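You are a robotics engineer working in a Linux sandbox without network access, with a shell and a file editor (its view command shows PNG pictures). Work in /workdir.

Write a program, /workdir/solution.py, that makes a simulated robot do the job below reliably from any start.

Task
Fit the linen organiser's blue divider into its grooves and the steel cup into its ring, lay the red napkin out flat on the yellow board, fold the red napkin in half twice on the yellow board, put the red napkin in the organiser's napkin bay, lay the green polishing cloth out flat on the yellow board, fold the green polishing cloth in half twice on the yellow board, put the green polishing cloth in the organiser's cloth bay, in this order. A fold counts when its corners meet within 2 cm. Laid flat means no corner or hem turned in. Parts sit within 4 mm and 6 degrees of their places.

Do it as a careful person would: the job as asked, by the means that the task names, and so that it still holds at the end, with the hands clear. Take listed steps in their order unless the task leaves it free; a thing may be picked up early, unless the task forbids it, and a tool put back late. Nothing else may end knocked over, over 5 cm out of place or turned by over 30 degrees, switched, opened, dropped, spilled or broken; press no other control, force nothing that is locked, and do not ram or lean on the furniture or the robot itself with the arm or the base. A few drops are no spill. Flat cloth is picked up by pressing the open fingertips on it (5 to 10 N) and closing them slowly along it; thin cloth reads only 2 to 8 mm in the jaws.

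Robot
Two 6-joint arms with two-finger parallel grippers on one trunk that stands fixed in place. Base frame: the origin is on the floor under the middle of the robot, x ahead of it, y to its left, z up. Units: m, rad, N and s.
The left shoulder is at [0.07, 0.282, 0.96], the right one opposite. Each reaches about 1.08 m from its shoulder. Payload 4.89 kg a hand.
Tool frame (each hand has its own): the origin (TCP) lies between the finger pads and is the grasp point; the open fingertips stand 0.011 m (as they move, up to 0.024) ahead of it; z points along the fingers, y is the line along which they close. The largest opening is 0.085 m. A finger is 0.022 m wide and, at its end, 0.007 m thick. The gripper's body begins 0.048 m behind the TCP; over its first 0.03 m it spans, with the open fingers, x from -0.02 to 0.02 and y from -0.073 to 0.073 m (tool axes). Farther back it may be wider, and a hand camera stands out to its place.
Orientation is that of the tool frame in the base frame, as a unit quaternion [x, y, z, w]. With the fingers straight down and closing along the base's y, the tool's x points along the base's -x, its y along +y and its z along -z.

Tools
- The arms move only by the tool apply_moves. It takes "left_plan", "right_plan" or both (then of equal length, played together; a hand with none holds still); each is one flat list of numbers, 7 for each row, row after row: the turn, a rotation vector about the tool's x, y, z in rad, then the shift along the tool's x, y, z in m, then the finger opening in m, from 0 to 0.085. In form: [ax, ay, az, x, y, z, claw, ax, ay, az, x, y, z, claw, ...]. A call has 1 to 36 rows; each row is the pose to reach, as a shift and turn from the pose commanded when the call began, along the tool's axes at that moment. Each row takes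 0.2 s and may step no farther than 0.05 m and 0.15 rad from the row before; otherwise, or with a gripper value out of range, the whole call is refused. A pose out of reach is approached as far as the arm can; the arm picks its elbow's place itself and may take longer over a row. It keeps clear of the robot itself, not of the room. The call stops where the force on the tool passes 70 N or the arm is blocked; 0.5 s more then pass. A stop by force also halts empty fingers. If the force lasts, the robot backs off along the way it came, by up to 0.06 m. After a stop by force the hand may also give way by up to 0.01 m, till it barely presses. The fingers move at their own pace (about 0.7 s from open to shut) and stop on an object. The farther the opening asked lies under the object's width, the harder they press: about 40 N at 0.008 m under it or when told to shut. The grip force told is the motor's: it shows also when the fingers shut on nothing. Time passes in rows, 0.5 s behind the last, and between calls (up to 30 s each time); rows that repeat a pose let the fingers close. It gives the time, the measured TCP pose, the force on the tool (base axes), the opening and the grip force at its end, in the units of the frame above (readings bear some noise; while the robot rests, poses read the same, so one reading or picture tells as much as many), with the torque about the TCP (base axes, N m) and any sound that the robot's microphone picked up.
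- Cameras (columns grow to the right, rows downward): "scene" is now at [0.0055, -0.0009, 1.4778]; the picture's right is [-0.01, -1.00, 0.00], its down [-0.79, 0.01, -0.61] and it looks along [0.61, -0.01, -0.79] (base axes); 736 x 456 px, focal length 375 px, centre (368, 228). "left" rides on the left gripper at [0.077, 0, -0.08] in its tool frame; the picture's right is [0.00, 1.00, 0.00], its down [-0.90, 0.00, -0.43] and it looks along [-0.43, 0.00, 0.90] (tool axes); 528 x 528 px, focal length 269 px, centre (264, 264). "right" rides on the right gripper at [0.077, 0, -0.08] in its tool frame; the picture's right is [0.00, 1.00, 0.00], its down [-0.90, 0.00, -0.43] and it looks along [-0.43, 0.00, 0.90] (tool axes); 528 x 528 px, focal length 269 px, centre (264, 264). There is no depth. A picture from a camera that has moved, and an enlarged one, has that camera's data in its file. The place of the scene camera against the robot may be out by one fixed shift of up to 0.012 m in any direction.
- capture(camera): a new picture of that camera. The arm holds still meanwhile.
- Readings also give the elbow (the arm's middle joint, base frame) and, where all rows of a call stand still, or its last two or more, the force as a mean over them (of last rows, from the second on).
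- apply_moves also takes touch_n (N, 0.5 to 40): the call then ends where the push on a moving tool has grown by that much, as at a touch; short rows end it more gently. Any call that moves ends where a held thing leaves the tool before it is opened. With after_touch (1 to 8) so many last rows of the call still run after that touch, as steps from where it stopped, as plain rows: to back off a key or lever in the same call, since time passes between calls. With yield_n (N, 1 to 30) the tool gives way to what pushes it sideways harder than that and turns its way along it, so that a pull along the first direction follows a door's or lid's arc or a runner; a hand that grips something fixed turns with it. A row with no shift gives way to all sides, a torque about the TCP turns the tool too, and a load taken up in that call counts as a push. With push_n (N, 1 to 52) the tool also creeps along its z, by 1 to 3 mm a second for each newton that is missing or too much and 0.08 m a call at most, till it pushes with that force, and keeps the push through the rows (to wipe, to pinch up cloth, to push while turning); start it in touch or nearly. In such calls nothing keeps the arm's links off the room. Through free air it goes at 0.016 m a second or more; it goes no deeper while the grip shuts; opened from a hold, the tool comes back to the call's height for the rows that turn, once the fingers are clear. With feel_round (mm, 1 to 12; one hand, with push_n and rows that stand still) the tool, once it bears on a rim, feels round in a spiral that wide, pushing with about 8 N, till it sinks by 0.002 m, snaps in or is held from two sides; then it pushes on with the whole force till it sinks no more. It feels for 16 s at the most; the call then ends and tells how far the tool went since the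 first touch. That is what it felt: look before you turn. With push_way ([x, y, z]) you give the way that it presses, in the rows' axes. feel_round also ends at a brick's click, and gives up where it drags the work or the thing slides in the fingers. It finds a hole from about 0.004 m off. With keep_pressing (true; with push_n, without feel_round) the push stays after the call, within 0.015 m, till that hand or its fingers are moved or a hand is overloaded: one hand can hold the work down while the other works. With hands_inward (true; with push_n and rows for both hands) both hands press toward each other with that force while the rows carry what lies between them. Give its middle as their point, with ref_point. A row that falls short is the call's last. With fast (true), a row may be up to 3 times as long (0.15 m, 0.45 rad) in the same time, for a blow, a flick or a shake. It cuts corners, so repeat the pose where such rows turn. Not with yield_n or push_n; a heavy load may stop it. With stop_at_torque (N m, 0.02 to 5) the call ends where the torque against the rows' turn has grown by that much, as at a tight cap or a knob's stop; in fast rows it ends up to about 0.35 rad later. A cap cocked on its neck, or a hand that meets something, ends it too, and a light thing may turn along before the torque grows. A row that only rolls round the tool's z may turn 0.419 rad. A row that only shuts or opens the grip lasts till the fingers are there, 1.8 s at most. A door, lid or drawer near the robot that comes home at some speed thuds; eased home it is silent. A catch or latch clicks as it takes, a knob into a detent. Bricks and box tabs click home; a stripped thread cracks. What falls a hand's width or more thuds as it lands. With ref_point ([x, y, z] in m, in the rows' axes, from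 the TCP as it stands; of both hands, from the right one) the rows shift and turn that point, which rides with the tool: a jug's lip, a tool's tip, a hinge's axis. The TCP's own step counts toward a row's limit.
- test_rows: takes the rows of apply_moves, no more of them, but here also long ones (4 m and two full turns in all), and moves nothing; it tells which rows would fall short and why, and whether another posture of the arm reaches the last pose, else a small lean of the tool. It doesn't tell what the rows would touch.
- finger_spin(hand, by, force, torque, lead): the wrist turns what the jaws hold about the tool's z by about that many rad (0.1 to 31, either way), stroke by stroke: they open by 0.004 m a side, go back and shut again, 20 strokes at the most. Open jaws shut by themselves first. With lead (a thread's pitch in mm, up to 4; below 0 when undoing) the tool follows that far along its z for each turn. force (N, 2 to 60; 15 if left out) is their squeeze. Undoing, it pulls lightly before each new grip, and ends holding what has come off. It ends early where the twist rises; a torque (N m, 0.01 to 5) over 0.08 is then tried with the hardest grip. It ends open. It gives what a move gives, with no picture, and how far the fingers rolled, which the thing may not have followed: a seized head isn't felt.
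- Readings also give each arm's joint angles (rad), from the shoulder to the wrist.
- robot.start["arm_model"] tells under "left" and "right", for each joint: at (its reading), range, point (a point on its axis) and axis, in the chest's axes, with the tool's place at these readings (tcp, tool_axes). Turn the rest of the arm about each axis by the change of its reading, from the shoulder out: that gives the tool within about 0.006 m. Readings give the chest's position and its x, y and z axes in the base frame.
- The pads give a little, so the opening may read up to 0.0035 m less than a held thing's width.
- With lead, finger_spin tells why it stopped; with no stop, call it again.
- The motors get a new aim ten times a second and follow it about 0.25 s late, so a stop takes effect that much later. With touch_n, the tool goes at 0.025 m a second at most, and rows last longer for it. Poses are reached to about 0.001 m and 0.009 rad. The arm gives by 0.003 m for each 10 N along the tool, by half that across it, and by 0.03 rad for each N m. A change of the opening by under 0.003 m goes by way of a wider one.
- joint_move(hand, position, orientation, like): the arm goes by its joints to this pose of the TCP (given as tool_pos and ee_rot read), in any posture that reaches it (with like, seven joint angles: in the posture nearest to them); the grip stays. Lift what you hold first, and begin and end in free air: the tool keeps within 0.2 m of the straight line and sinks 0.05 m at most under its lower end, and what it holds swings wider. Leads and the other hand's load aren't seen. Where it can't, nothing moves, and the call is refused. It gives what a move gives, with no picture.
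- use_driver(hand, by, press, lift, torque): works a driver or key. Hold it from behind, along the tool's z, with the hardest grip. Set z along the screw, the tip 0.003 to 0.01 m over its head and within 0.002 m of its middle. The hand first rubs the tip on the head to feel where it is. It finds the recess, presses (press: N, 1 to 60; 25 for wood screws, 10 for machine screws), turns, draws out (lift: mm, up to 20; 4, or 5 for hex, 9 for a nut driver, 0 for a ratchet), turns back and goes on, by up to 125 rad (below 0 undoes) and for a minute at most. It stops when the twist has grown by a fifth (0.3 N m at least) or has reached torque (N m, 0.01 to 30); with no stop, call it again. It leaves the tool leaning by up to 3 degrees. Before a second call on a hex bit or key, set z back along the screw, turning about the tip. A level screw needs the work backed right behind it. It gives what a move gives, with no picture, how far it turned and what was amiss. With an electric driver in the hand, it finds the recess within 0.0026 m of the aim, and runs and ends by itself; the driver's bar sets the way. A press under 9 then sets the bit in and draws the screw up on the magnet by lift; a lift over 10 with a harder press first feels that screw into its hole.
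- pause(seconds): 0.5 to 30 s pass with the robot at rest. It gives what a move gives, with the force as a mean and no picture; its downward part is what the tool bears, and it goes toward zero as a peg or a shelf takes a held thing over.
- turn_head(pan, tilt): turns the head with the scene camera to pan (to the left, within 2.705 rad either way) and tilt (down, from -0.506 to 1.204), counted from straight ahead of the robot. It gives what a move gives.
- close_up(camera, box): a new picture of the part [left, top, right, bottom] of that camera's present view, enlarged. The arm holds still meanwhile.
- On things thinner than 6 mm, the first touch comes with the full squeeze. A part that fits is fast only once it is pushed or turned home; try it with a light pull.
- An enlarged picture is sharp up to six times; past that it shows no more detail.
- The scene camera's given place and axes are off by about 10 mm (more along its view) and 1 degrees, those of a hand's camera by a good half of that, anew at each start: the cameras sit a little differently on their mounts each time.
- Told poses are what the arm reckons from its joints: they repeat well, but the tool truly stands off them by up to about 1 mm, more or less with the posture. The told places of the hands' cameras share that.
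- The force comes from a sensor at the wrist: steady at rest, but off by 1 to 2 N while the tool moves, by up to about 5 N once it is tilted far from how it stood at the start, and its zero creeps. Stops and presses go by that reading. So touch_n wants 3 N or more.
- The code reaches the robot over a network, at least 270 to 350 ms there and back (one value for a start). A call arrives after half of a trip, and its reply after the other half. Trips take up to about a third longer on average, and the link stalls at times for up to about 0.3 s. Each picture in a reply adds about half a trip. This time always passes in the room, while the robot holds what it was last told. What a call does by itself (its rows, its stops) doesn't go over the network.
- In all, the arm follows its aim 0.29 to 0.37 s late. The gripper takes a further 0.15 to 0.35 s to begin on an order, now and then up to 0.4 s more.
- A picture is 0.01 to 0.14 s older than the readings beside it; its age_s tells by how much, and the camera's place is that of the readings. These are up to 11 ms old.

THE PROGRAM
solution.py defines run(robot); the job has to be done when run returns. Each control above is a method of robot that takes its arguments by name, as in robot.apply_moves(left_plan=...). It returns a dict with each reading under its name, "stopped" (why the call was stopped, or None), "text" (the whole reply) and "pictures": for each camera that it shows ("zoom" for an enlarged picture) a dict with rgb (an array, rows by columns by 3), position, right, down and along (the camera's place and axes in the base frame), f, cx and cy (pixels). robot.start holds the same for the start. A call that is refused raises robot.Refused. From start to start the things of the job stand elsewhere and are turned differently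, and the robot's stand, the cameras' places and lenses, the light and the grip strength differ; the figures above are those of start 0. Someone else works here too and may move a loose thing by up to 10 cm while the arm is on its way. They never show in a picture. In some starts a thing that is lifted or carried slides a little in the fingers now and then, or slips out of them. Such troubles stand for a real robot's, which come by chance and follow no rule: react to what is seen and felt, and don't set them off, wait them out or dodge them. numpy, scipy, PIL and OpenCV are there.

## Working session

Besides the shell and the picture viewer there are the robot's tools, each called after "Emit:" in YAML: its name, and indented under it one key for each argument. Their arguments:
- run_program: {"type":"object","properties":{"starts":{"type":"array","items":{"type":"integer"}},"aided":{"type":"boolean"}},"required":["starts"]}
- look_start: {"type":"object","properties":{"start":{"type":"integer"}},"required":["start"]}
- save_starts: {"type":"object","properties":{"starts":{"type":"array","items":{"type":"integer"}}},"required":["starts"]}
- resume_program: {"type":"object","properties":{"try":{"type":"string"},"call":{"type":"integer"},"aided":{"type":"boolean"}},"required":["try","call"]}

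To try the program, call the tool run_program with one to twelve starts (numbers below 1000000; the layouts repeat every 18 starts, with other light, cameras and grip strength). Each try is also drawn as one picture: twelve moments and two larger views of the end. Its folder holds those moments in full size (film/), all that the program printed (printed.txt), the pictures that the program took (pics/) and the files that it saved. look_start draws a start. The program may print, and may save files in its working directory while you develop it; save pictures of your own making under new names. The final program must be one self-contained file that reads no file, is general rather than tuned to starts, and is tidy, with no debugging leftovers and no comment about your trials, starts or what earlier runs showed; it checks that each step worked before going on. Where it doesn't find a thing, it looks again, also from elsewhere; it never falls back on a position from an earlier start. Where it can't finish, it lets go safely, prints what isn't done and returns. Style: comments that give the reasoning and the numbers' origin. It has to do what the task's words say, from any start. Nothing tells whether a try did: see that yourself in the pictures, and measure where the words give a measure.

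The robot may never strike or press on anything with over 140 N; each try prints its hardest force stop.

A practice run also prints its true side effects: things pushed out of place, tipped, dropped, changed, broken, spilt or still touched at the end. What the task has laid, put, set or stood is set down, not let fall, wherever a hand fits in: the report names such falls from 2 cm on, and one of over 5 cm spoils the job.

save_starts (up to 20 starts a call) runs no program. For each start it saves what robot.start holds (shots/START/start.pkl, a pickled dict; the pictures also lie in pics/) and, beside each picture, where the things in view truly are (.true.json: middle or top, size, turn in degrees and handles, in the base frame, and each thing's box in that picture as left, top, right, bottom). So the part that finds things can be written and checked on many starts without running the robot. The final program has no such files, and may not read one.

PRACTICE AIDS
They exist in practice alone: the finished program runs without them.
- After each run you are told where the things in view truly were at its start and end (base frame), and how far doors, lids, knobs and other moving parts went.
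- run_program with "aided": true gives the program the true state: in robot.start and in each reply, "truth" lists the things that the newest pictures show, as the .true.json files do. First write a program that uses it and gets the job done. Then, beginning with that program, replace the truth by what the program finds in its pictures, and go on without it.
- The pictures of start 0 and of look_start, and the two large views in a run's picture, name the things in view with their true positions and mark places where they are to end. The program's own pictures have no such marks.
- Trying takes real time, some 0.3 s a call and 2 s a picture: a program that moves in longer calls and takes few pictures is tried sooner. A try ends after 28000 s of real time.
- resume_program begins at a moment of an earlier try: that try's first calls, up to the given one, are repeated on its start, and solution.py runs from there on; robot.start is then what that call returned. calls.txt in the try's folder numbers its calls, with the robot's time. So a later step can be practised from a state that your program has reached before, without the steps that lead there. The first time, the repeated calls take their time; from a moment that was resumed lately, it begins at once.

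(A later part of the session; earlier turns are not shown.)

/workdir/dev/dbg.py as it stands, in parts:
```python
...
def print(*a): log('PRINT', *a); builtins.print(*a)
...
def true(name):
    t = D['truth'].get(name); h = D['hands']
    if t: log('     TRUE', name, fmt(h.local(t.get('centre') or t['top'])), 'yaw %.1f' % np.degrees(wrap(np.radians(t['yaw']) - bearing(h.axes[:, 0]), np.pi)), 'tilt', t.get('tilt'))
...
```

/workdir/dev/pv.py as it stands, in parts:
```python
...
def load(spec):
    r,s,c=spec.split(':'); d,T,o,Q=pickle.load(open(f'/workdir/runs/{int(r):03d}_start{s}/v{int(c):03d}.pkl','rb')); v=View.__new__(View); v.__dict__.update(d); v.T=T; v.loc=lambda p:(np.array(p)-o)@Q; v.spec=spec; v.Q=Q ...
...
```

```bash
cd /workdir/dev/src; cat c_vision.py d_eyes.py
```

```text
# ---------------------------------------------------------------- seeing

# Hue range (degrees) and least saturation; wide enough for the cameras' colour casts.
# The blue limit leaves out the pale blue of the next table.
COLOURS = {'yellow': (40, 72, .24), 'red': (-20, 16, .42), 'green': (110, 180, .20), 'blue': (195, 230, .42)}


def disc(radius):
    return cv2.getStructuringElement(cv2.MORPH_ELLIPSE, (2 * radius + 1,) * 2)


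def blobs(mask):
    """The outer contours in a mask, largest first."""
    found = cv2.findContours(mask.astype(np.uint8), cv2.RETR_EXTERNAL, cv2.CHAIN_APPROX_NONE)[0]
    return sorted((contour[:, 0] for contour in found), key=cv2.contourArea, reverse=True)


def rectangle(points):
    """Middle, angle of the long side and (long, short) sizes of the least rectangle round the points."""
    middle, size, angle = cv2.minAreaRect(np.float32(points)[:, :2] * 1000)
    angle = np.radians(angle) + (np.pi / 2 if size[1] > size[0] else 0)
    return flat(middle) / 1000, wrap(angle, np.pi), np.sort(size)[::-1] / 1000


class View:
    """A picture with its camera, which `locate` sets in the board frame."""

    def __init__(self, camera, picture):
        self.camera, self.rgb, self.f = camera, picture['rgb'], picture['f']
        self.centre = np.array([picture['cx'], picture['cy']]) - .5
        self.told = np.array(picture['position']), np.column_stack([picture[k] for k in ('right', 'down', 'along')])
        self.outlines = {}

    def locate(self, origin, axes, mount):
        """`mount` is how the camera truly sits against its told place: a shift and a turn."""
        place, R = self.told
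        self.place = (place + R @ mount[:3] - origin) @ axes
        self.R = axes.T @ R @ Rotation.from_rotvec(mount[3:]).as_matrix()
        return self

    def pixels(self, points):
        seen = (points - self.place) @ self.R
        return self.centre + self.f * seen[..., :2] / np.maximum(seen[..., 2:], 1e-3)

    def cast(self, pixels, z):
        """Where the pixels' rays meet the level plane at this height."""
        rays = np.c_[(pixels - self.centre) / self.f, np.ones(len(pixels))] @ self.R.T
        return self.place + rays * ((z - self.place[2]) / np.minimum(rays[:, 2:], -1e-3))

    def plan(self, image, z, middle, half, step):
        """The image as seen straight down on a level plane; columns follow u and rows follow v."""
        u, v = np.meshgrid(*(m + np.arange(-half, half + step / 2, step) for m in middle[:2]))
        where = self.pixels(np.dstack([u, v, np.full_like(u, z)])).astype(np.float32)
        return cv2.remap(np.float32(image), where[..., 0], where[..., 1], cv2.INTER_LINEAR)

    def mask(self, colour):
        low, high, least = COLOURS[colour]
        smooth = cv2.GaussianBlur(np.float32(self.rgb) / 255, (0, 0), .8)
        hue, saturation, value = np.moveaxis(cv2.cvtColor(smooth, cv2.COLOR_RGB2HSV), -1, 0)
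        return ((hue - low) % 360 < high - low) & (saturation > least) & (value > .15)

    def outline(self, colour):
        """Points where the colour falls to half its strength, to a quarter of a pixel."""
        if colour not in self.outlines:
            r, g, b = np.moveaxis(cv2.GaussianBlur(np.float32(self.rgb), (0, 0), .7), -1, 0)
            strength = {'yellow': g - b, 'red': r - g, 'green': g - r}[colour]
            inner = cv2.erode(np.float32(self.mask(colour)), disc(1))
            level = cv2.blur(strength * inner, (21, 21)) / np.maximum(cv2.blur(inner, (21, 21)), 1e-3)
            share = cv2.resize(np.where(level > 5, strength / np.maximum(level, 5), 0), None, fx=4, fy=4)
            edges = [(edge[::16] - 1.5) / 4 for edge in blobs(share > .5) if cv2.contourArea(edge) > 2000]
            self.outlines[colour] = self.within(np.vstack(edges + [np.zeros((0, 2))]))
        return self.outlines[colour]

    def within(self, pixels):
        return pixels[((pixels > 3) & (pixels < np.array(self.rgb.shape[1::-1]) - 4)).all(1)]

    def outside(self, colour, z, middle, yaw, half):
        """The colour's outline on a plane, and how many pixels it lies outside a rectangle there."""
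        points = self.cast(self.outline(colour), z)
        beyond = (np.abs(((points - middle) @ spin(UP, yaw))[:, :2]) - half).max(1)
        return points, beyond * self.f / np.linalg.norm(points - self.place, axis=1)

    def board_errors(self):
        """The cloths hide the board's -u edge, so that one is left out."""
        points, errors = self.outside('yellow', 0, 0, 0, BOARD)
        return np.where(points[:, 0] > -.09, errors, 1e3)

    def label_errors(self, organiser):
        middle, yaw = flat(organiser), organiser[2]
        return np.concatenate([self.outside(colour, FLOOR, middle + spin(UP, yaw) @ place, yaw, LABEL)[1]
                               for colour, place in LABELS.items()])

    def organiser_guess(self):
        """The organiser's (u, v, yaw) from a patch of the size of one of its labels, or None."""
        for colour, place in LABELS.items():
            for edge in blobs(cv2.morphologyEx(np.uint8(self.mask(colour)), cv2.MORPH_CLOSE, disc(2)))[:8]:
                middle, yaw, size = rectangle(self.cast(edge, FLOOR))
                if np.abs(size / LABEL / 2 - 1).max() < .17 and middle[0] > BOARD[0] and abs(yaw) < .7:
                    return np.r_[(middle - spin(UP, yaw) @ place)[:2], yaw]
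        return None

    def divider_errors(self, edge, middle, R):
        """How many pixels each edge point lies outside the outline of a divider in this pose."""
        signs = np.array([(a, b, c) for a in (-1, 1) for b in (-1, 1) for c in (-1, 1)])
        corners = self.pixels(middle + (signs * DIVIDER) @ R.T)
        hull = corners[cv2.convexHull(np.float32(corners), returnPoints=False)[:, 0]]
        sides = np.roll(hull, -1, 0) - hull
        normals = sides[:, ::-1] * [1, -1] / np.linalg.norm(sides, axis=1)[:, None]
        return (edge @ normals.T - (hull * normals).sum(1)).max(1)

    def divider_edge(self):
        pieces = [edge for edge in blobs(self.mask('blue')) if len(edge) > 60]
        return self.within(np.vstack(pieces + [np.zeros((0, 2))]))[::2]

    def upright_divider(self, foot):
        """The (u, v, yaw) of the divider, standing with its lower edge at this height, or None."""
        edge, best = self.divider_edge(), (0, None)

        def errors(x):
            return self.divider_errors(edge, flat(x) + UP * (foot + DIVIDER[2]), spin(UP, x[2]))
        for piece in blobs(self.mask('blue'))[:3]:
            top = self.cast(piece, foot + 2 * DIVIDER[2])
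            middle, yaw, size = rectangle(top)
            if not .09 < size[0] < .22:
                continue
            # Cast on the plane of the top edge, the side face falls toward the camera.
            away = spin(UP, yaw) @ V
            away *= np.sign(away @ (middle - self.place))
            middle = middle + away * (size[1] / 2 - DIVIDER[1])
            pose = fit(errors, [*middle[:2], yaw], [.03, .03, .2], (30, 20, 12, 8, 5, 3, 3, 3))
            best = max(best, ((np.abs(errors(pose)) < 2).sum() * 2 / len(piece), pose), key=lambda b: b[0])
        return best[1] if best[0] > .45 else None

    def divider_ends(self, pose, foot):
        """Where the divider's top edge ends, along its length from `pose`; nan for an end out of view."""
        turn, along = spin(UP, pose[2]), np.arange(-.11, .11, .0002)
        line = flat(pose) + UP * (foot + 2 * DIVIDER[2]) + np.outer(along, turn @ U)
        where = np.float32([self.pixels(line + turn @ V * side) for side in (-.001, 0, .001)])
        blue = cv2.remap(np.float32(self.rgb[..., 2]) - self.rgb[..., 0], where[..., 0], where[..., 1],
                         cv2.INTER_LINEAR, borderValue=np.nan).mean(0)
        ends = []
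        for order in (slice(None), slice(None, None, -1)):
            strength = np.nan_to_num(blue[order])
            near = np.argmax(strength > 45)
            # Half way between the ground and the edge's own blue, 2 to 5 mm inside.
            level = (strength[near + 10:near + 25].mean() + strength[max(near - 20, 0)]) / 2 if near < 600 else np.inf
            first = np.argmax(strength > level)
            ends.append(along[order][first] if first > 10 and np.isfinite(blue[order][first - 10]) else np.nan)
        return np.array(ends)

    def cloth(self, colour, low=(-.5, -.4), high=(.17, .4)):
        """The outline of the largest piece of this cloth between two places, or None."""
        def above(mask):
            return np.uint8(self.plan(mask, .002, (0, 0), .5, .001) > .5)
        places = np.dstack(np.meshgrid(*[np.arange(-500, 501) / 1000] * 2))
        piece = above(self.mask(colour)) & ((places > low) & (places < high)).all(2)
        piece = cv2.morphologyEx(cv2.morphologyEx(piece, cv2.MORPH_OPEN, disc(1)), cv2.MORPH_CLOSE, disc(9))
        # The green cloth has a pale border, 10 mm wide. On the board, a hem ends where the yellow begins.
        piece = cv2.dilate(piece, np.ones((21, 21) if colour == 'green' else (1, 1)))
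        piece |= cv2.dilate(piece, disc(5)) & (np.abs(places) < BOARD - .003).all(2)
        piece &= ~above(np.any([self.mask(other) for other in COLOURS if other != colour], 0))
        edges = blobs(cv2.morphologyEx(piece, cv2.MORPH_OPEN, disc(1)))
        if edges and cv2.contourArea(edges[0]) > 7000:     # mm2; a label has 5300
            return np.c_[edges[0] / 1000 - .5, np.zeros(len(edges[0]))]
        return None

    def rim_scores(self, z, middle, half, step):
        """For each place in a square, the share of a circle of the cup's size that shows as an edge."""
        margin = int(round(CUP_RADIUS / step)) + 4
        image = cv2.GaussianBlur(self.plan(np.sqrt(self.rgb / 255), z, middle, half + margin * step, step), (0, 0), .8)
        gu, gv = (cv2.Sobel(image, cv2.CV_32F, *order, scale=1 / 8) for order in ((1, 0), (0, 1)))
        # Edge directions as doubled angles: the steel is lighter than its ground here, darker there.
        cosine, sine, power = (gu * gu - gv * gv).sum(2), (2 * gu * gv).sum(2), (gu * gu + gv * gv).sum(2)
        power += (12 * step) ** 2 * 3
        u, v = np.meshgrid(*[np.arange(-margin, margin + 1) * step] * 2)
        ring = np.exp(-((np.hypot(u, v) - CUP_RADIUS + .0005) / .0012) ** 2)
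        angle = 2 * np.arctan2(v, u)
        scores = sum(cv2.filter2D(part / power, -1, np.float32(ring * wave(angle) / ring.sum()))
                     for part, wave in ((cosine, np.cos), (sine, np.sin)))
        return scores[margin:-margin, margin:-margin]


def cup_rim(views, z, middle, half, step=.001):
    """The best place for the cup's rim at this height in a square, and its score from 0 to 1."""
    scores = np.mean([view.rim_scores(z, middle, half, step) for view in views], 0)
    row, column = np.unravel_index(scores.argmax(), scores.shape)
    return flat(middle) + flat(np.array([column, row]) * step - half), scores.max()


class Eyes:
    """Takes pictures, and finds the board frame and how the hand cameras sit on their mounts."""

    # Camera place, heading and lean of the survey. Opposite headings tell a camera's own shift
    # from the board's, and the spread of places tells its roll from the board's turn.
    SURVEY = {
        RIGHT: [((.17, -.10, .27), V, 0), ((.26, -.07, .20), V, 0), ((.25, 0, .27), -U, 0), ((.12, .02, .20), U, 0),
                ((.03, 0, .27), U, 0), ((-.06, .04, .24), V, .2)],
        LEFT: [((-.08, -.03, .22), V, 0), ((-.10, 0, .27), U, 0), ((-.03, .18, .27), -V, 0), ((-.12, .15, .22), U, 0),
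               ((-.30, .02, .30), U, 0)]}

    def __init__(self, hands):
        self.hands = hands
        self.mounts = {camera: np.zeros(6) for camera in (LEFT, RIGHT, 'scene')}
        self.organiser = None       # (u, v, yaw)

    def placed(self, view):
        return view.locate(self.hands.origin, self.hands.axes, self.mounts[view.camera])

    def snap(self, camera):
        return self.placed(View(camera, self.hands.call('capture', camera=camera)['pictures'][camera]))

    def look(self, hand, place, way, lean=0.):
        """Bring a hand's camera to this place and take a picture."""
        R = heading(way, lean)
        self.hands.travel({hand: (np.array(place) - R @ CAMERA, R, OPEN)})
        return self.snap(hand)

    def in_organiser(self, place):
        return flat(self.organiser) + spin(UP, self.organiser[2]) @ place

    def sight_board(self):
        """A first board frame from the head camera, good to some 3 cm. The labels tell which way is u."""
        hands, view = self.hands, self.snap('scene')
        heights = np.arange(.55, .95, .002)
        for edge in blobs(view.mask('yellow'))[:2]:
            # The board's known size tells its height.
            view.locate(np.zeros(3), np.eye(3), np.zeros(6))
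            z = min(heights, key=lambda z: abs(rectangle(view.cast(edge, z))[2].sum() - 2 * BOARD.sum()))
            middle, yaw, size = rectangle(view.cast(edge, z))
            for quarter in range(4 if np.abs(size - 2 * BOARD).max() < .02 else 0):
                origin, axes = middle + UP * z, spin(UP, yaw + quarter * np.pi / 2)
                self.organiser = view.locate(origin, axes, np.zeros(6)).organiser_guess()
                if self.organiser is not None:
                    hands.origin, hands.axes = origin, axes
                    return True
        return False

    def find_board(self):
        hands = self.hands
        if self.sight_board():
            return
        # The hands may hide the labels: take them up and aside, then look round.
        hands.go({hand: [(flat(hands.pos(hand)) + UP * 1.08, None, None), (np.array([.5, side, 1.08]), None, None)]
                  for hand, side in ((LEFT, .42), (RIGHT, -.5))})
        for pan, tilt in ((0, .9), (-.3, .8), (.3, .8), (-.8, .8), (.8, .8), (0, .6)):
            hands.call('turn_head', pan=pan, tilt=tilt)
            if self.sight_board():
                return
        raise Unfinished('the yellow board and the organiser were not found')

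    def touch_board(self):
        """No picture from above tells the board's height from the camera's, so feel it."""
        hands = self.hands
        hands.travel({RIGHT: (np.array([.03, -.04, .07]), heading(V), 0.)})
        for _ in range(3):
            if hands.go({RIGHT: (hands.pos(RIGHT) - UP * .05, None, None)}, step=.005, touch_n=4):
                hands.press(RIGHT, 4, 5)
                hands.origin = hands.origin + UP * hands.pos(RIGHT)[2]
                return
        raise Unfinished('the board was not felt where it was seen')

    def calibrate(self, views):
        """Fit the board frame, the organiser and both camera mounts to the edges in these pictures."""
        hands = self.hands
        origin, axes = hands.origin, hands.axes

        def errors(x, labels):
            hands.origin, hands.axes = origin + axes @ flat(x), axes @ spin(UP, x[2])
            self.organiser, self.mounts[LEFT], self.mounts[RIGHT] = x[3:6], x[6:12], x[12:18]
            # The last two numbers are how far each camera's blur moves an edge, in pixels.
            return np.concatenate([
                np.r_[self.placed(view).board_errors(), view.label_errors(self.organiser) if labels else []]
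                - x[18 + (view.camera == RIGHT)] for view in views])
        spread = [.03, .03, .05] * 2 + [.005, .005, .01, .008, .008, .008] * 2 + [.3, .3]
        # The board comes first: the labels are narrower than the first frame may be off.
        x = fit(lambda x: errors(x, False), np.zeros(20), spread, (60, 50, 40, 30, 20, 12, 8, 5))
        errors(x, False)
        guesses = [guess for guess in (view.organiser_guess() for view in views) if guess is not None]
        if not guesses:
            return False
        x[3:6] = np.median(guesses, 0)
        x = fit(lambda x: errors(x, True), x, spread, (10, 8, 5, 3, 2, 2, 1.5, 1.5))
        misfit = np.abs(errors(x, True))
        # With a right fit, most points that lie near an edge lie on it.
        return (misfit < 1).sum() > max(120 * len(views), .7 * (misfit < 4).sum())

    def survey(self):
        hands = self.hands
        self.find_board()
        hands.park(*HANDS)
        self.touch_board()
        for _ in range(2):
            views = []
            for hand, stations in self.SURVEY.items():
                views += [self.look(hand, *station) for station in stations]
                hands.park(hand)
            if self.calibrate(views):
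                return
        raise Unfinished('the pictures of the board and the organiser do not agree')

    def find_organiser(self):
        """The organiser is loose, so look anew where its labels are. A cloth may cover one of them."""
        self.hands.park(LEFT)
        for stations in ((((.17, -.10, .27), V), ((.12, .02, .20), U), ((.26, -.07, .20), V)), (((.12, -.05, .36), U),)):
            views = [self.look(RIGHT, *station) for station in stations]
            guesses = [guess for guess in (view.organiser_guess() for view in views) if guess is not None]
            if guesses:
                self.organiser = fit(lambda x: np.concatenate([view.label_errors(x) for view in views]),
                                     np.median(guesses, 0), [.02, .02, .1], (12, 8, 5, 3, 2, 2))
                return
        raise Unfinished('the organiser was not found')
```

```bash
cd /workdir/dev/src; cat e_parts.py f_cloths.py
```

```text
# ---------------------------------------------------------------- the divider and the cup

class Parts:
    """Fits the two rigid parts. Each has about 1 mm of play in its place."""

    BITE = .027     # how far the fingertips reach down past a part's top; the cup allows 0.028
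    HOVER = .055    # the fingertips' height over the grasp, for the last look

    def __init__(self, hands, eyes):
        self.hands, self.eyes = hands, eyes

    def take(self, hand, point, R, least, most):
        """Come down on a part and close on it. False if it is not there with the right width."""
        hands, claw = self.hands, self.hands.claw[hand]
        hands.go({hand: (point + UP * (self.BITE + .012), R, None)}, hold=1)
        hands.go({hand: (point, R, None)}, step=.005, hold=1, touch_n=6)
        if np.linalg.norm(hands.pos(hand) - point) < .003:
            hands.grip(0, hand)
            if least < hands.gap(hand) < most:
                return True
            hands.grip(claw, hand)
        hands.go({hand: (point + UP * self.HOVER, R, None)})
        return False

    def insert(self, hand, seat, R, depth):
        """Lower the held part into a pocket this deep, till the hand is at `seat`. True if it got there.

        The organiser is loose and the divider turns in the fingers under 2 N at one end. So the part
        goes only 2 mm in at first, and is led round on the rim till the force is gone.
        """
        hands = self.hands
        for _ in range(2):      # the second move takes out what the first one missed
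            hands.go({hand: (seat + UP * (depth + .003), R, None)}, step=.01, hold=3)
        free, before = hands.force(hand)[2], UP * .005
        for offset in [np.zeros(3)] + [spin(UP, turn * np.pi / 4) @ U * radius
                                       for radius in (.0012, .0024) for turn in range(8)]:
            if hands.go({hand: (hands.pos(hand) + offset - before, None, None)}, step=.002, hold=4):
                return False
            before = offset
            if hands.force(hand)[2] - free < .7:
                hands.go({hand: (hands.pos(hand) - UP * (depth + .002), None, None)}, step=.004, touch_n=6)
                hands.press(hand, 10, 6)
                return hands.gap(hand) > .001 and hands.pos(hand)[2] - seat[2] < .004
        return False

    def let_go(self, hand, claw):
        hands = self.hands
        hands.go({hand: (hands.pos(hand) + UP * .003, None, None)})
        hands.grip(claw, hand)
        hands.go({hand: (hands.pos(hand) + UP * self.HOVER, None, None)}, step=.02, hold=1)

    def put_back(self, hand, point, R, claw):
        """Stand a part where it was taken from, to take it anew."""
        hands = self.hands
        hands.go({hand: [(flat(hands.pos(hand)) + UP * (point[2] + .045), None, None), (point + UP * .045, R, None),
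                         (point + UP * .025, R, None)]}, step=.025, hold=2)
        hands.go({hand: (point - UP * .004, R, None)}, step=.004, touch_n=8)
        self.let_go(hand, claw)

    # The divider is held by its faces, with the camera on the side away from the robot: there the
    # camera rises as the hand leans out to reach the grooves.

    def divider_grasp(self, pose, offset, lean):
        turn = spin(UP, pose[2])
        height = DIVIDER_FOOT + 2 * DIVIDER[2] - self.BITE
        return flat(pose) + turn @ U * offset + UP * height, turn @ heading(-U, -lean)

    def divider_hold(self, pose):
        """The hand, and the most central and upright hold, that reaches both the divider and its grooves."""
        for lean, offset in ((0, 0), (.2, -.01), (.35, -.02), (.5, -.03), (.65, -.05), (.8, -.05)):
            for hand in (RIGHT, LEFT):
                holds = [self.divider_grasp(place, offset, lean) for place in (pose, self.eyes.organiser)]
                if all(self.hands.reaches(hand, point + UP * rise, R) for point, R in holds for rise in (0, self.HOVER)):
                    return hand, offset, lean
        raise Unfinished('no hand reaches both the divider and its grooves')

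    def find_divider(self):
        for hand, place, way in ((LEFT, (-.05, .14, .26), U), (RIGHT, (.15, -.05, .30), V), (LEFT, (-.2, .05, .33), U)):
            self.hands.park(*set(HANDS) - {hand})
            pose = self.eyes.look(hand, place, way).upright_divider(DIVIDER_FOOT)
            if pose is not None:
                return pose
        raise Unfinished('the divider was not found standing')

    def fit_divider(self):
        hands, eyes = self.hands, self.eyes
        pose = None
        for _ in range(8):
            pose = self.find_divider() if pose is None else pose
            hand, offset, lean = self.divider_hold(pose)
            hands.park(*set(HANDS) - {hand})
            point, R = self.divider_grasp(pose, offset, lean)
            hands.travel({hand: (point + UP * self.HOVER, R, .06)})
            view = eyes.snap(hand)
            aim, pose = pose, view.upright_divider(DIVIDER_FOOT)
            if pose is None or np.linalg.norm((pose - aim)[:2]) > .01:
                continue
            ends = view.divider_ends(pose, DIVIDER_FOOT)
            if abs(ends[1] - ends[0] - 2 * DIVIDER[0]) < .005:
                pose[:2] += (spin(UP, pose[2]) @ U * ends.mean())[:2]
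            point, R = self.divider_grasp(pose, offset, lean)
            if not self.take(hand, point, R, .001, .008):
                continue
            point, R = hands.pos(hand), hands.rot(hand)
            offset = (point - flat(pose)) @ spin(UP, pose[2]) @ U
            seat, turned = self.divider_grasp(eyes.organiser, offset, lean)
            seat[2] = point[2] + FLOOR - DIVIDER_FOOT
            eyes.snap(hand)
            hands.go({hand: [(point + UP * .038, None, None), (seat + UP * .039, turned, None)]}, step=.025, hold=2)
            if hands.gap(hand) < .001:
                hands.grip(.06, hand)
                pose = None
                continue
            eyes.snap(hand)
            if self.insert(hand, seat, turned, WALL - FLOOR):
                self.let_go(hand, .04)
                return eyes.snap(hand).upright_divider(FLOOR)
            self.put_back(hand, point, R, .06)
            eyes.find_organiser()

    # The cup is held across, with the hand leaning straight away from its arm's base if need be.

    def cup_grasp(self, hand, place, foot, lean):
        return flat(place) + UP * (foot + CUP_HEIGHT - self.BITE), heading(self.hands.outward(hand, place), lean)

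    def cup_hold(self, place):
        for lean in (0, .15, .3, .45, .6):
            for hand in HANDS:
                holds = [self.cup_grasp(hand, at, TABLE, lean) for at in (place, self.eyes.in_organiser(RING))]
                if all(self.hands.reaches(hand, point + UP * rise, R) for point, R in holds for rise in (0, self.HOVER)):
                    return hand, lean
        raise Unfinished('no hand reaches both the cup and its ring')

    def find_cup(self):
        """Only the cup's rim is a circle of its size in the same place from two sides."""
        self.hands.park(RIGHT)
        for middle, half in (((-.11, .19), .14), ((-.1, .05), .25)):
            views = [self.eyes.look(LEFT, (middle[0] - .06, middle[1] + side, .16 + half), U) for side in (-.07, .01)]
            place, score = cup_rim(views, TABLE + CUP_HEIGHT, middle, half)
            if score > .45:
                return place
        raise Unfinished('the cup was not found standing')

    def fit_cup(self):
        hands, eyes = self.hands, self.eyes
        eyes.find_organiser()
        place = None
        for _ in range(8):
            place = self.find_cup() if place is None else place
            hand, lean = self.cup_hold(place)
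            hands.park(*set(HANDS) - {hand})
            point, R = self.cup_grasp(hand, place, TABLE, lean)
            hands.travel({hand: (point + UP * self.HOVER, R, OPEN)})
            place, score = cup_rim([eyes.snap(hand)], TABLE + CUP_HEIGHT, place, .012, .0004)
            if score < .45:
                place = None
                continue
            point, R = self.cup_grasp(hand, place, TABLE, lean)
            if not self.take(hand, point, R, .044, .054):
                continue
            seat, turned = self.cup_grasp(hand, eyes.in_organiser(RING), FLOOR, lean)
            hands.go({hand: [(point + UP * .036, None, None), (seat + UP * .031, turned, None)]}, step=.025, hold=1)
            if hands.gap(hand) < .04:
                hands.grip(OPEN, hand)
                place = None
                continue
            if self.insert(hand, seat, turned, RING_TOP - FLOOR):
                self.let_go(hand, OPEN)
                return cup_rim([eyes.snap(hand)], FLOOR + CUP_HEIGHT, seat, .012, .0004)
            self.put_back(hand, point, R, OPEN)
            eyes.find_organiser()


# ---------------------------------------------------------------- the cloths

def corners_of(outline):
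    """The outline's corners, by their (u, v) sides: (-, -), (+, -), (+, +), (-, +)."""
    turn = spin(UP, wrap(rectangle(outline)[1], np.pi / 2))
    return np.array([outline[(outline @ turn @ way).argmax()] for way in (-U - V, U - V, U + V, V - U)])


def short(claw):
    """How far the fingertips stand behind their shut place at this opening."""
    return TIP - np.interp(claw, (0, .02, .04, .06, OPEN), (TIP, .0237, .0222, .0185, .011))


def standing(point, R, claw):
    """The pose that stands the lowest edges of the fingertips on a point."""
    return point + R[:, 2] * short(claw) + UP * .009 * abs(R[2, 0])


class Cloths:
    """Lays out, folds and stows the cloths. A spot is a hand's (point on the cloth, axes)."""

    PINCH, HOLD = 7, 5      # N: to gather the cloth up, and to slide or spread it

    def __init__(self, hands, eyes):
        self.hands, self.eyes = hands, eyes

    def find(self, colour, first=RIGHT):
        """The cloth's outline. The right camera sees all of the board, the left one the table before it."""
        stations = {RIGHT: ((0, -.08, .34), V), LEFT: ((-.30, .03, .33), U)}
        for hand in sorted(HANDS, key=lambda hand: hand != first):
            self.hands.park(*set(HANDS) - {hand})
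            outline = self.eyes.look(hand, *stations[hand]).cloth(colour)
            if outline is not None:
                return outline
        raise Unfinished(f'the {colour} cloth was not found')

    def alight(self, spots, claw):
        """Bring the open fingertips to 3 mm over their spots. Two hands come in from the outside."""
        middle = np.mean([point for point, _ in spots.values()], 0)
        self.hands.park(*set(HANDS) - set(spots))
        poses = {hand: (standing(point, R, claw), R) for hand, (point, R) in spots.items()}
        self.hands.travel({hand: (point + UP * .08 + np.clip(spots[hand][0] - middle, -.04, .04) * 1.5, R, claw)
                           for hand, (point, R) in poses.items()}, hold=0)
        self.hands.go({hand: [(point + UP * height, R, claw) for height in (.035, .02, .01, .003)]
                       for hand, (point, R) in poses.items()}, hold=1)

    def pushing(self, hands):
        """Straight down for one hand; two hands each push along their own fingers."""
        return {'push_way': self.hands.down(*hands)} if len(hands) == 1 else {}

    def sweep(self, pressing, first, last, force, still=0 * U):
        """Press the fingertips on the cloth and move them along it, 4 mm a row.

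        With `still`, the hand moves so that the finger on that side stays where it is.
        """
        claws = np.r_[[first] * 3, np.linspace(first, last, int(abs(last - first) / .004) + 1), [last] * 3]
        paths = {}
        for hand in pressing:
            point, R = self.hands.pos(hand), self.hands.rot(hand)
            # The fingers are a row late. A row without any shift would wait for them, hence the 0.4 mm.
            paths[hand] = [(point + R[:, 2] * (short(late) - short(first)) + still * (first - late) / 2
                            + R[:, 0] * .0004 * (row % 2), R, claw)
                           for row, (late, claw) in enumerate(zip(np.r_[first, claws], claws))]
        self.hands.play(paths, push_n=force, **self.pushing(pressing))

    def pinch(self, spots, claw, still=0 * U):
        """Gather up a ridge at each spot. True if each hand holds one; else they are smoothed out again."""
        hands = self.hands
        self.alight(spots, claw)
        self.sweep(spots, claw, 0, self.PINCH, still)
        hands.grip(0, *spots)
        if all(hands.gap(hand) > .0008 for hand in spots):
            return True
        self.sweep(spots, 0, claw, self.HOLD, still)
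        self.rise(*spots)
        return False

    def unpinch(self, hand, point, claw):
        """Set a ridge down and spread it flat under the opening fingers."""
        hands = self.hands
        hands.go({hand: (standing(point, hands.rot(hand), 0) + UP * .003, None, None)}, step=.01)
        self.sweep([hand], 0, claw, self.HOLD)

    def rise(self, *raised):
        self.hands.go({hand: (self.hands.pos(hand) + UP * .05, None, None) for hand in raised}, step=.025)

    def slide(self, hand, stops, angle):
        """Keep pressing, and draw the cloth through these places while turning it by an angle."""
        hands = self.hands
        start, R = hands.pos(hand), hands.rot(hand)
        stops = np.array([flat(start), *stops])
        way = np.r_[0, np.cumsum(np.linalg.norm(np.diff(stops, axis=0), axis=1))]
        parts = np.r_[[0] * 3, np.linspace(0, 1, int(max(way[-1] / .012, abs(angle) / .05)) + 2), 1]
        hands.play({hand: [(np.array([*(np.interp(part * way[-1], way, stops[:, i]) for i in (0, 1)), start[2]]),
                            spin(UP, angle * part) @ R, hands.claw[hand]) for part in parts]}, push_n=self.HOLD)
        self.rise(hand)

    def draw_on(self, outline, point, claw):
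        """Get the right hand's fingers pressing on the hem near this point, on top of the board."""
        hands = self.hands
        near = outline[np.abs(outline[:, 1] - point[1]) < claw / 2 + .007]
        front = min(side[:, 0].max() for side in np.array_split(near[near[:, 1].argsort()], 4)[::3])
        if front > -BOARD[0] + .014:
            point = np.array([max(front - .02, -BOARD[0] + .012), max(point[1], -BOARD[1] + .019 + claw / 2), 0])
            self.alight({RIGHT: (point, heading(U))}, claw)
            return point
        # The hem would jam against the board's edge: pinch it up behind the edge and lift it over.
        point = np.array([min(front - .012, -BOARD[0] - .018), point[1], 0])
        if not self.pinch({RIGHT: (point + UP * TABLE, heading(U))}, claw):
            return None
        lifted = hands.pos(RIGHT) + UP * .02
        hands.go({RIGHT: [(lifted, None, None), (lifted + U * .06, None, None)]}, step=.01)
        self.unpinch(RIGHT, point + U * .06, claw)
        return point

    def lay_out(self, colour):
        """Draw the cloth to the middle of the board by its leading hem. Returns its corners.

        Sliding keeps it flat, and the side that trails is pulled straight.
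        """
        size, claw, hand = CLOTHS[colour], .07, LEFT
        for _ in range(8):
            outline = self.find(colour, hand)
            corners = corners_of(outline)
            whole = outline[:, 0].min() > -.2
            along = unit(corners[2] - corners[1] + (corners[3] - corners[0]) * whole)
            angle = np.pi / 2 - bearing(along)
            turn = spin(UP, angle)
            # The other corners may hang over the table's edges.
            middle = corners.mean(0) if whole else corners[2] - turn.T @ (U + V) * size / 2
            hand = RIGHT
            if whole:
                if np.abs(middle).max() < .008 and abs(angle) < .06:
                    return corners
                way = max((U, -U, V, -V), key=lambda way: -way @ middle)
                point = middle + turn.T @ way * (size / 2 - .025)
                hand = LEFT if way @ (V - U) > 0 else RIGHT
                self.alight({hand: (point, turn.T @ heading(U if way[0] else V))}, claw)
                self.slide(hand, [turn @ (point - middle)], angle)
                hand = RIGHT
            elif middle[1] > .03:
                # First sideways, to pass the divider's rest. Both fingers stay behind the board's edge.
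                hand, point = LEFT, middle - along * (size / 2 - .025)
                self.alight({hand: (point + UP * TABLE, turn.T @ heading(-V))}, claw)
                self.slide(hand, [turn @ (point - middle) + U * middle[0]], angle)
            elif colour == 'red' and corners[2][0] < -.08:
                # The green cloth may hide this corner, so draw it out before aiming by it.
                point = self.draw_on(outline, (corners[1] + corners[2]) / 2, claw)
                if point is not None:
                    self.slide(hand, [point + U * .13], 0)
            else:
                point = self.draw_on(outline, corners[2] - along * size / 2, claw)
                if point is not None:
                    self.slide(hand, [turn @ (point - middle)], angle)
        raise Unfinished(f'the {colour} cloth would not lie flat on the board')

    def fold(self, spots, claw, half, trail):
        """Lift the cloth by its middle line and lay it down with both halves trailing toward `trail`."""
        hands = self.hands
        if not self.pinch(spots, claw):
            return False
        ridge, roll = claw / 2, .6
        hang, starts = half - ridge, {hand: (hands.pos(hand), hands.rot(hand)) for hand in spots}
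        end = -hang - .005

        def through(stops, step, hold=0):
            return hands.go({hand: [(point + trail * x + UP * z, spin(np.cross(-UP, trail), roll * part) @ R, None)
                                    for x, z, part in stops] for hand, (point, R) in starts.items()}, step=step, hold=hold)
        through([(0, hang + .02, 0), (end + hang + .05, hang + .02, 0)], .015, 2)
        through([(end + hang + .04, hang - .004, 0), (end + hang + .01, hang - .012, .3),
                 (end + hang * .55, hang * .5, .7), (end, .015, 1)], .012)
        hands.grip(.03, *spots)
        through([(end - ridge - .02, .024, 1), (end - ridge - .04, .07, 1)], .01)
        return True

    def fold_once(self, colour, corners):
        ends = (corners[0] + corners[3]) / 2, (corners[1] + corners[2]) / 2
        line = unit(ends[1] - ends[0])
        spots = {LEFT: (ends[0] + line * .015, heading(line)), RIGHT: (ends[1] - line * .015, heading(-line))}
        self.fold(spots, .05, CLOTHS[colour] / 2, np.cross(UP, line))
        return corners_of(self.find(colour))

    def fold_again(self, colour, corners):
        ends = (corners[0] + corners[1]) / 2, (corners[2] + corners[3]) / 2
        line = np.cross(UP, unit(corners[1] + corners[2] - corners[0] - corners[3]))
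        spots = {LEFT: (ends[1] - line * .016 + UP * .001, heading(-line, .22)),
                 RIGHT: (ends[1] - line * .1 + UP * .001, heading(line, .22))}
        self.fold(spots, OPEN, CLOTHS[colour] / 2, np.cross(line, UP))
        return corners_of(self.find(colour))

    def stow(self, colour, corners):
        hands, eyes = self.hands, self.eyes
        bay = eyes.in_organiser(BAYS[colour]) + UP * (FLOOR + .004)
        middle, way = corners.mean(0) + UP * .004, unit(corners[0] + corners[1] - corners[2] - corners[3])
        for lean in (0, -.15, -.3, -.45, -.6):
            R = spin(UP, eyes.organiser[2]) @ heading(-V, lean)
            if hands.reaches(RIGHT, standing(bay, R, OPEN), R):
                break
        self.pinch({RIGHT: (middle, heading(way, lean))}, OPEN)
        hands.go({RIGHT: (hands.pos(RIGHT) + UP * .13, None, None)}, step=.015)
        hands.go({RIGHT: (bay + UP * .13, R, None)}, step=.025, hold=3)
        self.unpinch(RIGHT, bay, OPEN)
        self.rise(RIGHT)
        return eyes.look(RIGHT, bay + UP * .27 - V * .12, V).cloth(colour, bay[:2] - .1, bay[:2] + .1)
```

```bash
cd /workdir/dev; cat dbg.py t3.py x0.py x5.py mk.sh pv.py lv.sh lvn.sh; ls ../runs | tail -20; cat ../shots/3/*scene*.true.json 2>/dev/null | head -80; ls ../shots/3 ../shots/3/pics
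```

```text
# ---- dev hooks
import os, re, pickle, functools, traceback, builtins
np.set_printoptions(precision=1, suppress=True, linewidth=200)
_log = open('log.txt', 'a'); D = {'truth': {}, 'n': 0, 'depth': 0}
def log(*a): _log.write(' '.join(str(x) for x in a) + '\n'); _log.flush()
def print(*a): log('PRINT', *a); builtins.print(*a)
def start_no(): return int(re.search(r'start(\d+)', os.getcwd()).group(1))
def next_variant():
    q = open('/workdir/dev/queue').read().split(); open('/workdir/dev/queue', 'w').write(' '.join(q[1:])); log('VARIANT', q[0]); return q[0]
def fmt(x):
    if isinstance(x, np.ndarray): return '[' + ','.join('%.1f' % (1000 * v) for v in x.ravel()) + ']' if x.size <= 12 and x.shape != (3, 3) else '.'
    if isinstance(x, (float, np.floating)): return '%.4g' % x
    if isinstance(x, (tuple, list)): return '(' + ' '.join(fmt(v) for v in x) + ')' if len(x) < 9 else '..'
    if isinstance(x, dict): return '{' + ' '.join(f'{k}:{fmt(v)}' for k, v in x.items()) + '}'
    if isinstance(x, (str, int, bool, np.bool_)) or x is None: return str(x)
    return '.'
def trace(cls, *names):
    for name in names:
        f = getattr(cls, name) if cls else globals()[name]
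        def w(*a, f=f, name=name, **k):
            r = f(*a, **k); log('%4.0f c%d' % (D['hands'].last['clock'], D['n']), name, *[s for s in map(fmt, a) if s != '.'], '->', fmt(r)); return r
        setattr(cls, name, w) if cls else globals().__setitem__(name, w)
_call = Hands.call
def call(self, control, **a):
    D['hands'] = self; rep = _call(self, control, **a); D['n'] += 1
    for t in rep.get('truth') or []: D['truth'][t['name']] = t
    for l in rep.get('text', '').split('\n'):
        if l and not l.startswith(('clock', 'left_', 'right_', 'chest', 'head pan', 'left joints allow', 'right joints allow')) and 'picture' not in l[:40] and l != 'taken' and 'cx and cy' not in l: log('     c%d TEXT' % D['n'], l[:170])
    return rep
Hands.call = call
_snap = Eyes.snap
def snap(self, camera):
    v = _snap(self, camera); D['eyes'] = self
    pickle.dump((v.__dict__, dict(D['truth']), self.hands.origin, self.hands.axes), open('v%03d.pkl' % D['n'], 'wb')); return v
Eyes.snap = snap
def true(name):
    t = D['truth'].get(name); h = D['hands']
    if t: log('     TRUE', name, fmt(h.local(t.get('centre') or t['top'])), 'yaw %.1f' % np.degrees(wrap(np.radians(t['yaw']) - bearing(h.axes[:, 0]), np.pi)), 'tilt', t.get('tilt'))
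def save_state(eyes): pickle.dump((eyes.hands.origin, eyes.hands.axes, eyes.mounts, eyes.organiser), open(f'/workdir/dev/state/{start_no()}.pkl', 'wb'))
def load_state(eyes): eyes.hands.origin, eyes.hands.axes, eyes.mounts, eyes.organiser = pickle.load(open(f'/workdir/dev/state/{start_no()}.pkl', 'rb'))
RED_, GREEN_ = 'red napkin', 'green polishing cloth'
def tcloth(name, tag=''):
    t = D['truth'].get(name); h = D['hands']
    if not t: return
    c = h.local(t['own_corners']); d = lambda i, j: round(1000 * np.linalg.norm(c[i] - c[j]))
    log('     TRUE', tag, name[:3], *['%d,%d,%d' % tuple((x * 1000).round()) for x in c], 'top', round((t['top_z'] - h.origin[2]) * 1000), 'open', t['lies_open'], '| 01,23:', d(0, 1), d(2, 3), '03,12:', d(0, 3), d(1, 2), '02,13:', d(0, 2), d(1, 3))
trace(Eyes, 'calibrate'); trace(View, 'upright_divider', 'divider_ends'); trace(None, 'cup_rim')
trace(Parts, 'take', 'insert', 'divider_hold', 'cup_hold', 'put_back')
trace(Cloths, 'draw_on', 'slide', 'lay_out', 'fold_once', 'fold_again')
_go = Hands.go
def go(self, goals, **k):
    r = _go(self, goals, **k)
    if k.get('step') == .002 or (k.get('step') == .01 and k.get('hold') == 3):
        h = list(goals)[0]; log('       probe', fmt(self.pos(h)), 'F', self.force(h).round(1), 'T', (np.array(self.last[h + '_torque']) @ self.axes * 100).round(0))
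    return r
Hands.go = go
_pinch = Cloths.pinch
def pinch(self, spots, claw):
    r = _pinch(self, spots, claw); log('%4.0f c%d' % (self.hands.last['clock'], D['n']), 'pinch', r, *[f'{h[0]} {fmt(spots[h][0])} gap {self.hands.gap(h)*1000:.1f}' for h in spots]); return r
Cloths.pinch = pinch
_find = Cloths.find
def find(self, colour, *a):
    o = _find(self, colour, *a); log('%4.0f c%d' % (self.hands.last['clock'], D['n']), 'seen', *['%d,%d' % tuple((x[:2] * 1000).round()) for x in corners_of(o)]); tcloth(RED_ if colour == 'red' else GREEN_); return o
Cloths.find = find
_fo = Eyes.find_organiser
def fo(self): _fo(self); log('     organiser', fmt(self.organiser)); true('linen organiser')
Eyes.find_organiser = fo
def run(robot):
    hands = Hands(robot); eyes = Eyes(hands); parts = Parts(hands, eyes); cloths = Cloths(hands, eyes)
    try:
        eyes.survey(); save_state(eyes); true('yellow board'); log('     organiser', fmt(eyes.organiser)); true('linen organiser'); true('divider')
        parts.fit_divider(); true('divider'); true('straw cup')
        parts.fit_cup(); true('straw cup'); save_state(eyes)
        for colour, name in (('red', RED_), ('green', GREEN_)):
            corners = cloths.fold_again(colour, cloths.fold_once(colour, cloths.lay_out(colour)))
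            cloths.stow(colour, corners); tcloth(name, 'stowed')
        hands.park(*HANDS)
    except Exception: log(traceback.format_exc())
def tc(tag):
    t = D['truth'].get(NAME[0]); h = D['hands']; c = h.local(t['own_corners']); m = max(np.linalg.norm(a - b) for a in c for b in c)
    log(' ', tag, *['%d,%d,%d' % tuple((x * 1000).round()) for x in c], 'top %d' % round((t['top_z'] - h.origin[2]) * 1000), 'spread %d' % (m * 1000), *['%s %.1f' % (k[0], h.gap(k) * 1000) for k in HANDS if h.gap(k) < .02])
NAME = [RED_]
def setup(robot, colour='red'):
    hands = Hands(robot); eyes = Eyes(hands); load_state(eyes); D['hands'] = hands; NAME[0] = RED_ if colour == 'red' else GREEN_
    for k in HANDS:
        if hands.gap(k) < .015: hands.claw[k] = 0.
    return hands, eyes, Cloths(hands, eyes)
def cs(): return D['hands'].local(D['truth'][NAME[0]]['own_corners'])
def run(robot):
    hands, eyes, cl = setup(robot)
    try:
        N, claw, lL, lR, dL, dR, anchor = map(float, next_variant().split(','))
        corners = corners_of(eyes.snap(RIGHT).cloth('red')); c = cs(); cl.PINCH = N
        ends = (corners[0] + corners[1]) / 2, (corners[2] + corners[3]) / 2
        line = np.cross(UP, unit(corners[1] + corners[2] - corners[0] - corners[3]))
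        spots = {LEFT: (ends[1] - line * dL + UP * .002, heading(-line, lL)), RIGHT: (ends[1] - line * dR + UP * .002, heading(line, lR))}
        trail = np.cross(line, UP)
        cl.pinch(spots, claw); eyes.snap(LEFT); tc('pinched'); log('    moved', np.round((cs() - c)[:, 0] * 1000), np.round((cs() - c)[:, 1] * 1000), 'dist', np.round((cs() - hands.pos(LEFT)) @ trail * 1000))
        ridge, roll = claw / 2, .6
        hang, starts = .125 - ridge, {hand: (hands.pos(hand), hands.rot(hand)) for hand in spots}; end = -hang - .005
        def through(stops, step, hold=0):
            hands.go({hand: [(point + trail * x + UP * z, spin(np.cross(-UP, trail), roll * part) @ R, None) for x, z, part in stops] for hand, (point, R) in starts.items()}, step=step, hold=hold)
        through([(0, hang + .02, 0), (end + hang + .05, hang + .02, 0)], .015, 2); tc('up')
        through([(end + hang + .04, hang - .004, 0), (end + hang + .01, hang - .012, .3), (end + hang * .55, hang * .5, .7), (end, .015, 1)], .012); tc('down'); eyes.snap(LEFT)
        hands.grip(.03, *spots)
        through([(end - ridge - .02, .024, 1), (end - ridge - .04, .07, 1)], .01)
        corners = corners_of(cl.find('red')); tc('FOLDED')
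        way = unit(corners[0] + corners[1] - corners[2] - corners[3]); side = np.cross(UP, way); R = heading(way); cl.PINCH = 8
        point = corners[2] + way * .05 - side * .062 + UP * .004
        cl.pinch({RIGHT: (point, R)}, OPEN, side * anchor); tc('held'); eyes.snap(RIGHT)
        bay = eyes.in_organiser(BAYS['red']) + UP * .005 + V * .012 + U * anchor * .0425
        hands.go({RIGHT: (hands.pos(RIGHT) + UP * .09, None, None)}, step=.015); hands.go({RIGHT: (bay + UP * .09, heading(-V), None)}, step=.025, hold=3)
        hands.go({RIGHT: (bay + UP * .003, None, None)}, step=.01); tc('set')
        cl.sweep([RIGHT], 0, OPEN, 8, U * anchor); cl.rise(RIGHT); eyes.look(RIGHT, bay + UP * .2 + V * .06, -V); tc('STOWED')
    except Exception: log(traceback.format_exc())
#!/bin/bash
cd /workdir/dev; cat src/[a-x]_*.py "$@" > ../solution.py; python3 -m py_compile ../solution.py && echo ok
# usage: pv.py cols size run:call ...   (views saved by dbg)
import sys,pickle,glob,cv2,numpy as np
sys.path.insert(0,'/workdir/dev')
from mont import mont
exec(''.join(open(f).read() for f in sorted(glob.glob('/workdir/dev/src/[a-x]_*.py'))))
np.set_printoptions(precision=1,suppress=True,linewidth=200)
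def load(spec):
    r,s,c=spec.split(':'); d,T,o,Q=pickle.load(open(f'/workdir/runs/{int(r):03d}_start{s}/v{int(c):03d}.pkl','rb')); v=View.__new__(View); v.__dict__.update(d); v.T=T; v.loc=lambda p:(np.array(p)-o)@Q; v.spec=spec; v.Q=Q; return v
def show(ims,names,cols,size):
    out=[]
    for i,n in zip(ims,names):
        i=cv2.resize(np.ascontiguousarray(i[...,::-1]),(size,size*i.shape[0]//i.shape[1]),interpolation=cv2.INTER_AREA); cv2.putText(i,n,(3,14),0,.5,(255,0,255),1); out.append(i)
    cv2.imwrite('/tmp/m.png',mont(out,cols))
if __name__=='__main__':
    show([load(s).rgb for s in sys.argv[3:]],sys.argv[3:],int(sys.argv[1]),int(sys.argv[2]))
#!/bin/bash
# last run: log and views
cd /workdir; d=$(ls -d runs/* | tail -1); cut -c1-200 $d/log.txt; python3 dev/pv.py ${1:-5} ${2:-320} $(ls $d/v*.pkl | sed 's/runs.\([0-9]*\)_start\([0-9]*\).v\([0-9]*\).pkl/\1:\2:\3/')
#!/bin/bash
# last n runs: logs and views
cd /workdir; ds=$(ls -d runs/* | tail -$1); for d in $ds; do echo $d; grep -v "as much as" $d/log.txt | grep -v "TRUE\|seen" | cut -c1-170; done
python3 dev/pv.py ${2:-5} ${3:-300} $(for d in $ds; do ls $d/v*.pkl | tail -n +${4:-1}; done | sed 's/runs.\([0-9]*\)_start\([0-9]*\).v\([0-9]*\).pkl/\1:\2:\3/')
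022_start104
022_start116
023_start116
025_start116
026_start116
027_start116
028_start116
029_start108
029_start111
029_start113
029_start117
029_start119
029_start124
030_start111
031_start111
032_start111
033_start111
034_start111
035_start111
036_start111
../shots/3:
pics
start.pkl

../shots/3/pics:
000_left.json
000_left.png
000_left.true.json
000_right.json
000_right.png
000_right.true.json
000_scene.json
000_scene.png
000_scene.true.json
```

View /workdir/start0/pics/000_scene.png

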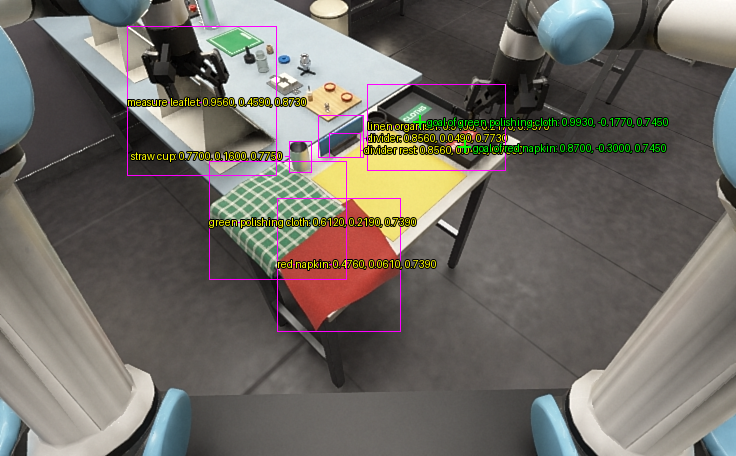

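```bash
cd /workdir; python3 -c "
import json
for t in json.load(open('shots/3/pics/000_scene.true.json')): print(t)
" | cut -c1-900; cat dev/tab.py; ls runs/029_start111 runs/029_start111/film | head -60
```

```text
time_s
things
import json,numpy as np
for i in range(18):
    T={}
    for c in ('scene','left','right'):
        for t in json.load(open(f'shots/{i}/pics/000_{c}.true.json'))['things']: T[t['name']]=t
    b=T['yellow board']; a=np.radians(b['yaw']); u=np.array([np.cos(a),np.sin(a)]); v=np.array([-np.sin(a),np.cos(a)]); o=np.array(b['top'][:2])
    f=lambda p:'%4d,%4d,%3d'%(1000*(np.array(p[:2])-o)@u,1000*(np.array(p[:2])-o)@v,1000*p[2]-741)
    print('%2d'%i,o,'R',*[f(p)+'|' for p in T['red napkin']['own_corners']],'G',*[f(p)+'|' for p in T['green polishing cloth']['own_corners']])
runs/029_start111:
calls.txt
film
film.png
log.txt
pics
printed.txt
solution.py
v001.pkl
v009.pkl
v011.pkl
v013.pkl
v015.pkl
v017.pkl
v019.pkl
v022.pkl
v024.pkl
v026.pkl
v028.pkl
v030.pkl
v033.pkl
v036.pkl
v039.pkl
v042.pkl
v045.pkl
v048.pkl
v051.pkl
v054.pkl
v057.pkl
v060.pkl
v063.pkl
v066.pkl
v069.pkl
v072.pkl
v076.pkl
v078.pkl
v087.pkl
v089.pkl
v091.pkl
v093.pkl
v096.pkl
v098.pkl
v100.pkl
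v117.pkl
v119.pkl
v121.pkl
v124.pkl
v137.pkl
v139.pkl
v146.pkl
v152.pkl
v160.pkl
v171.pkl
v182.pkl
v193.pkl
v196.pkl
v203.pkl
v209.pkl
v215.pkl
v221.pkl
```

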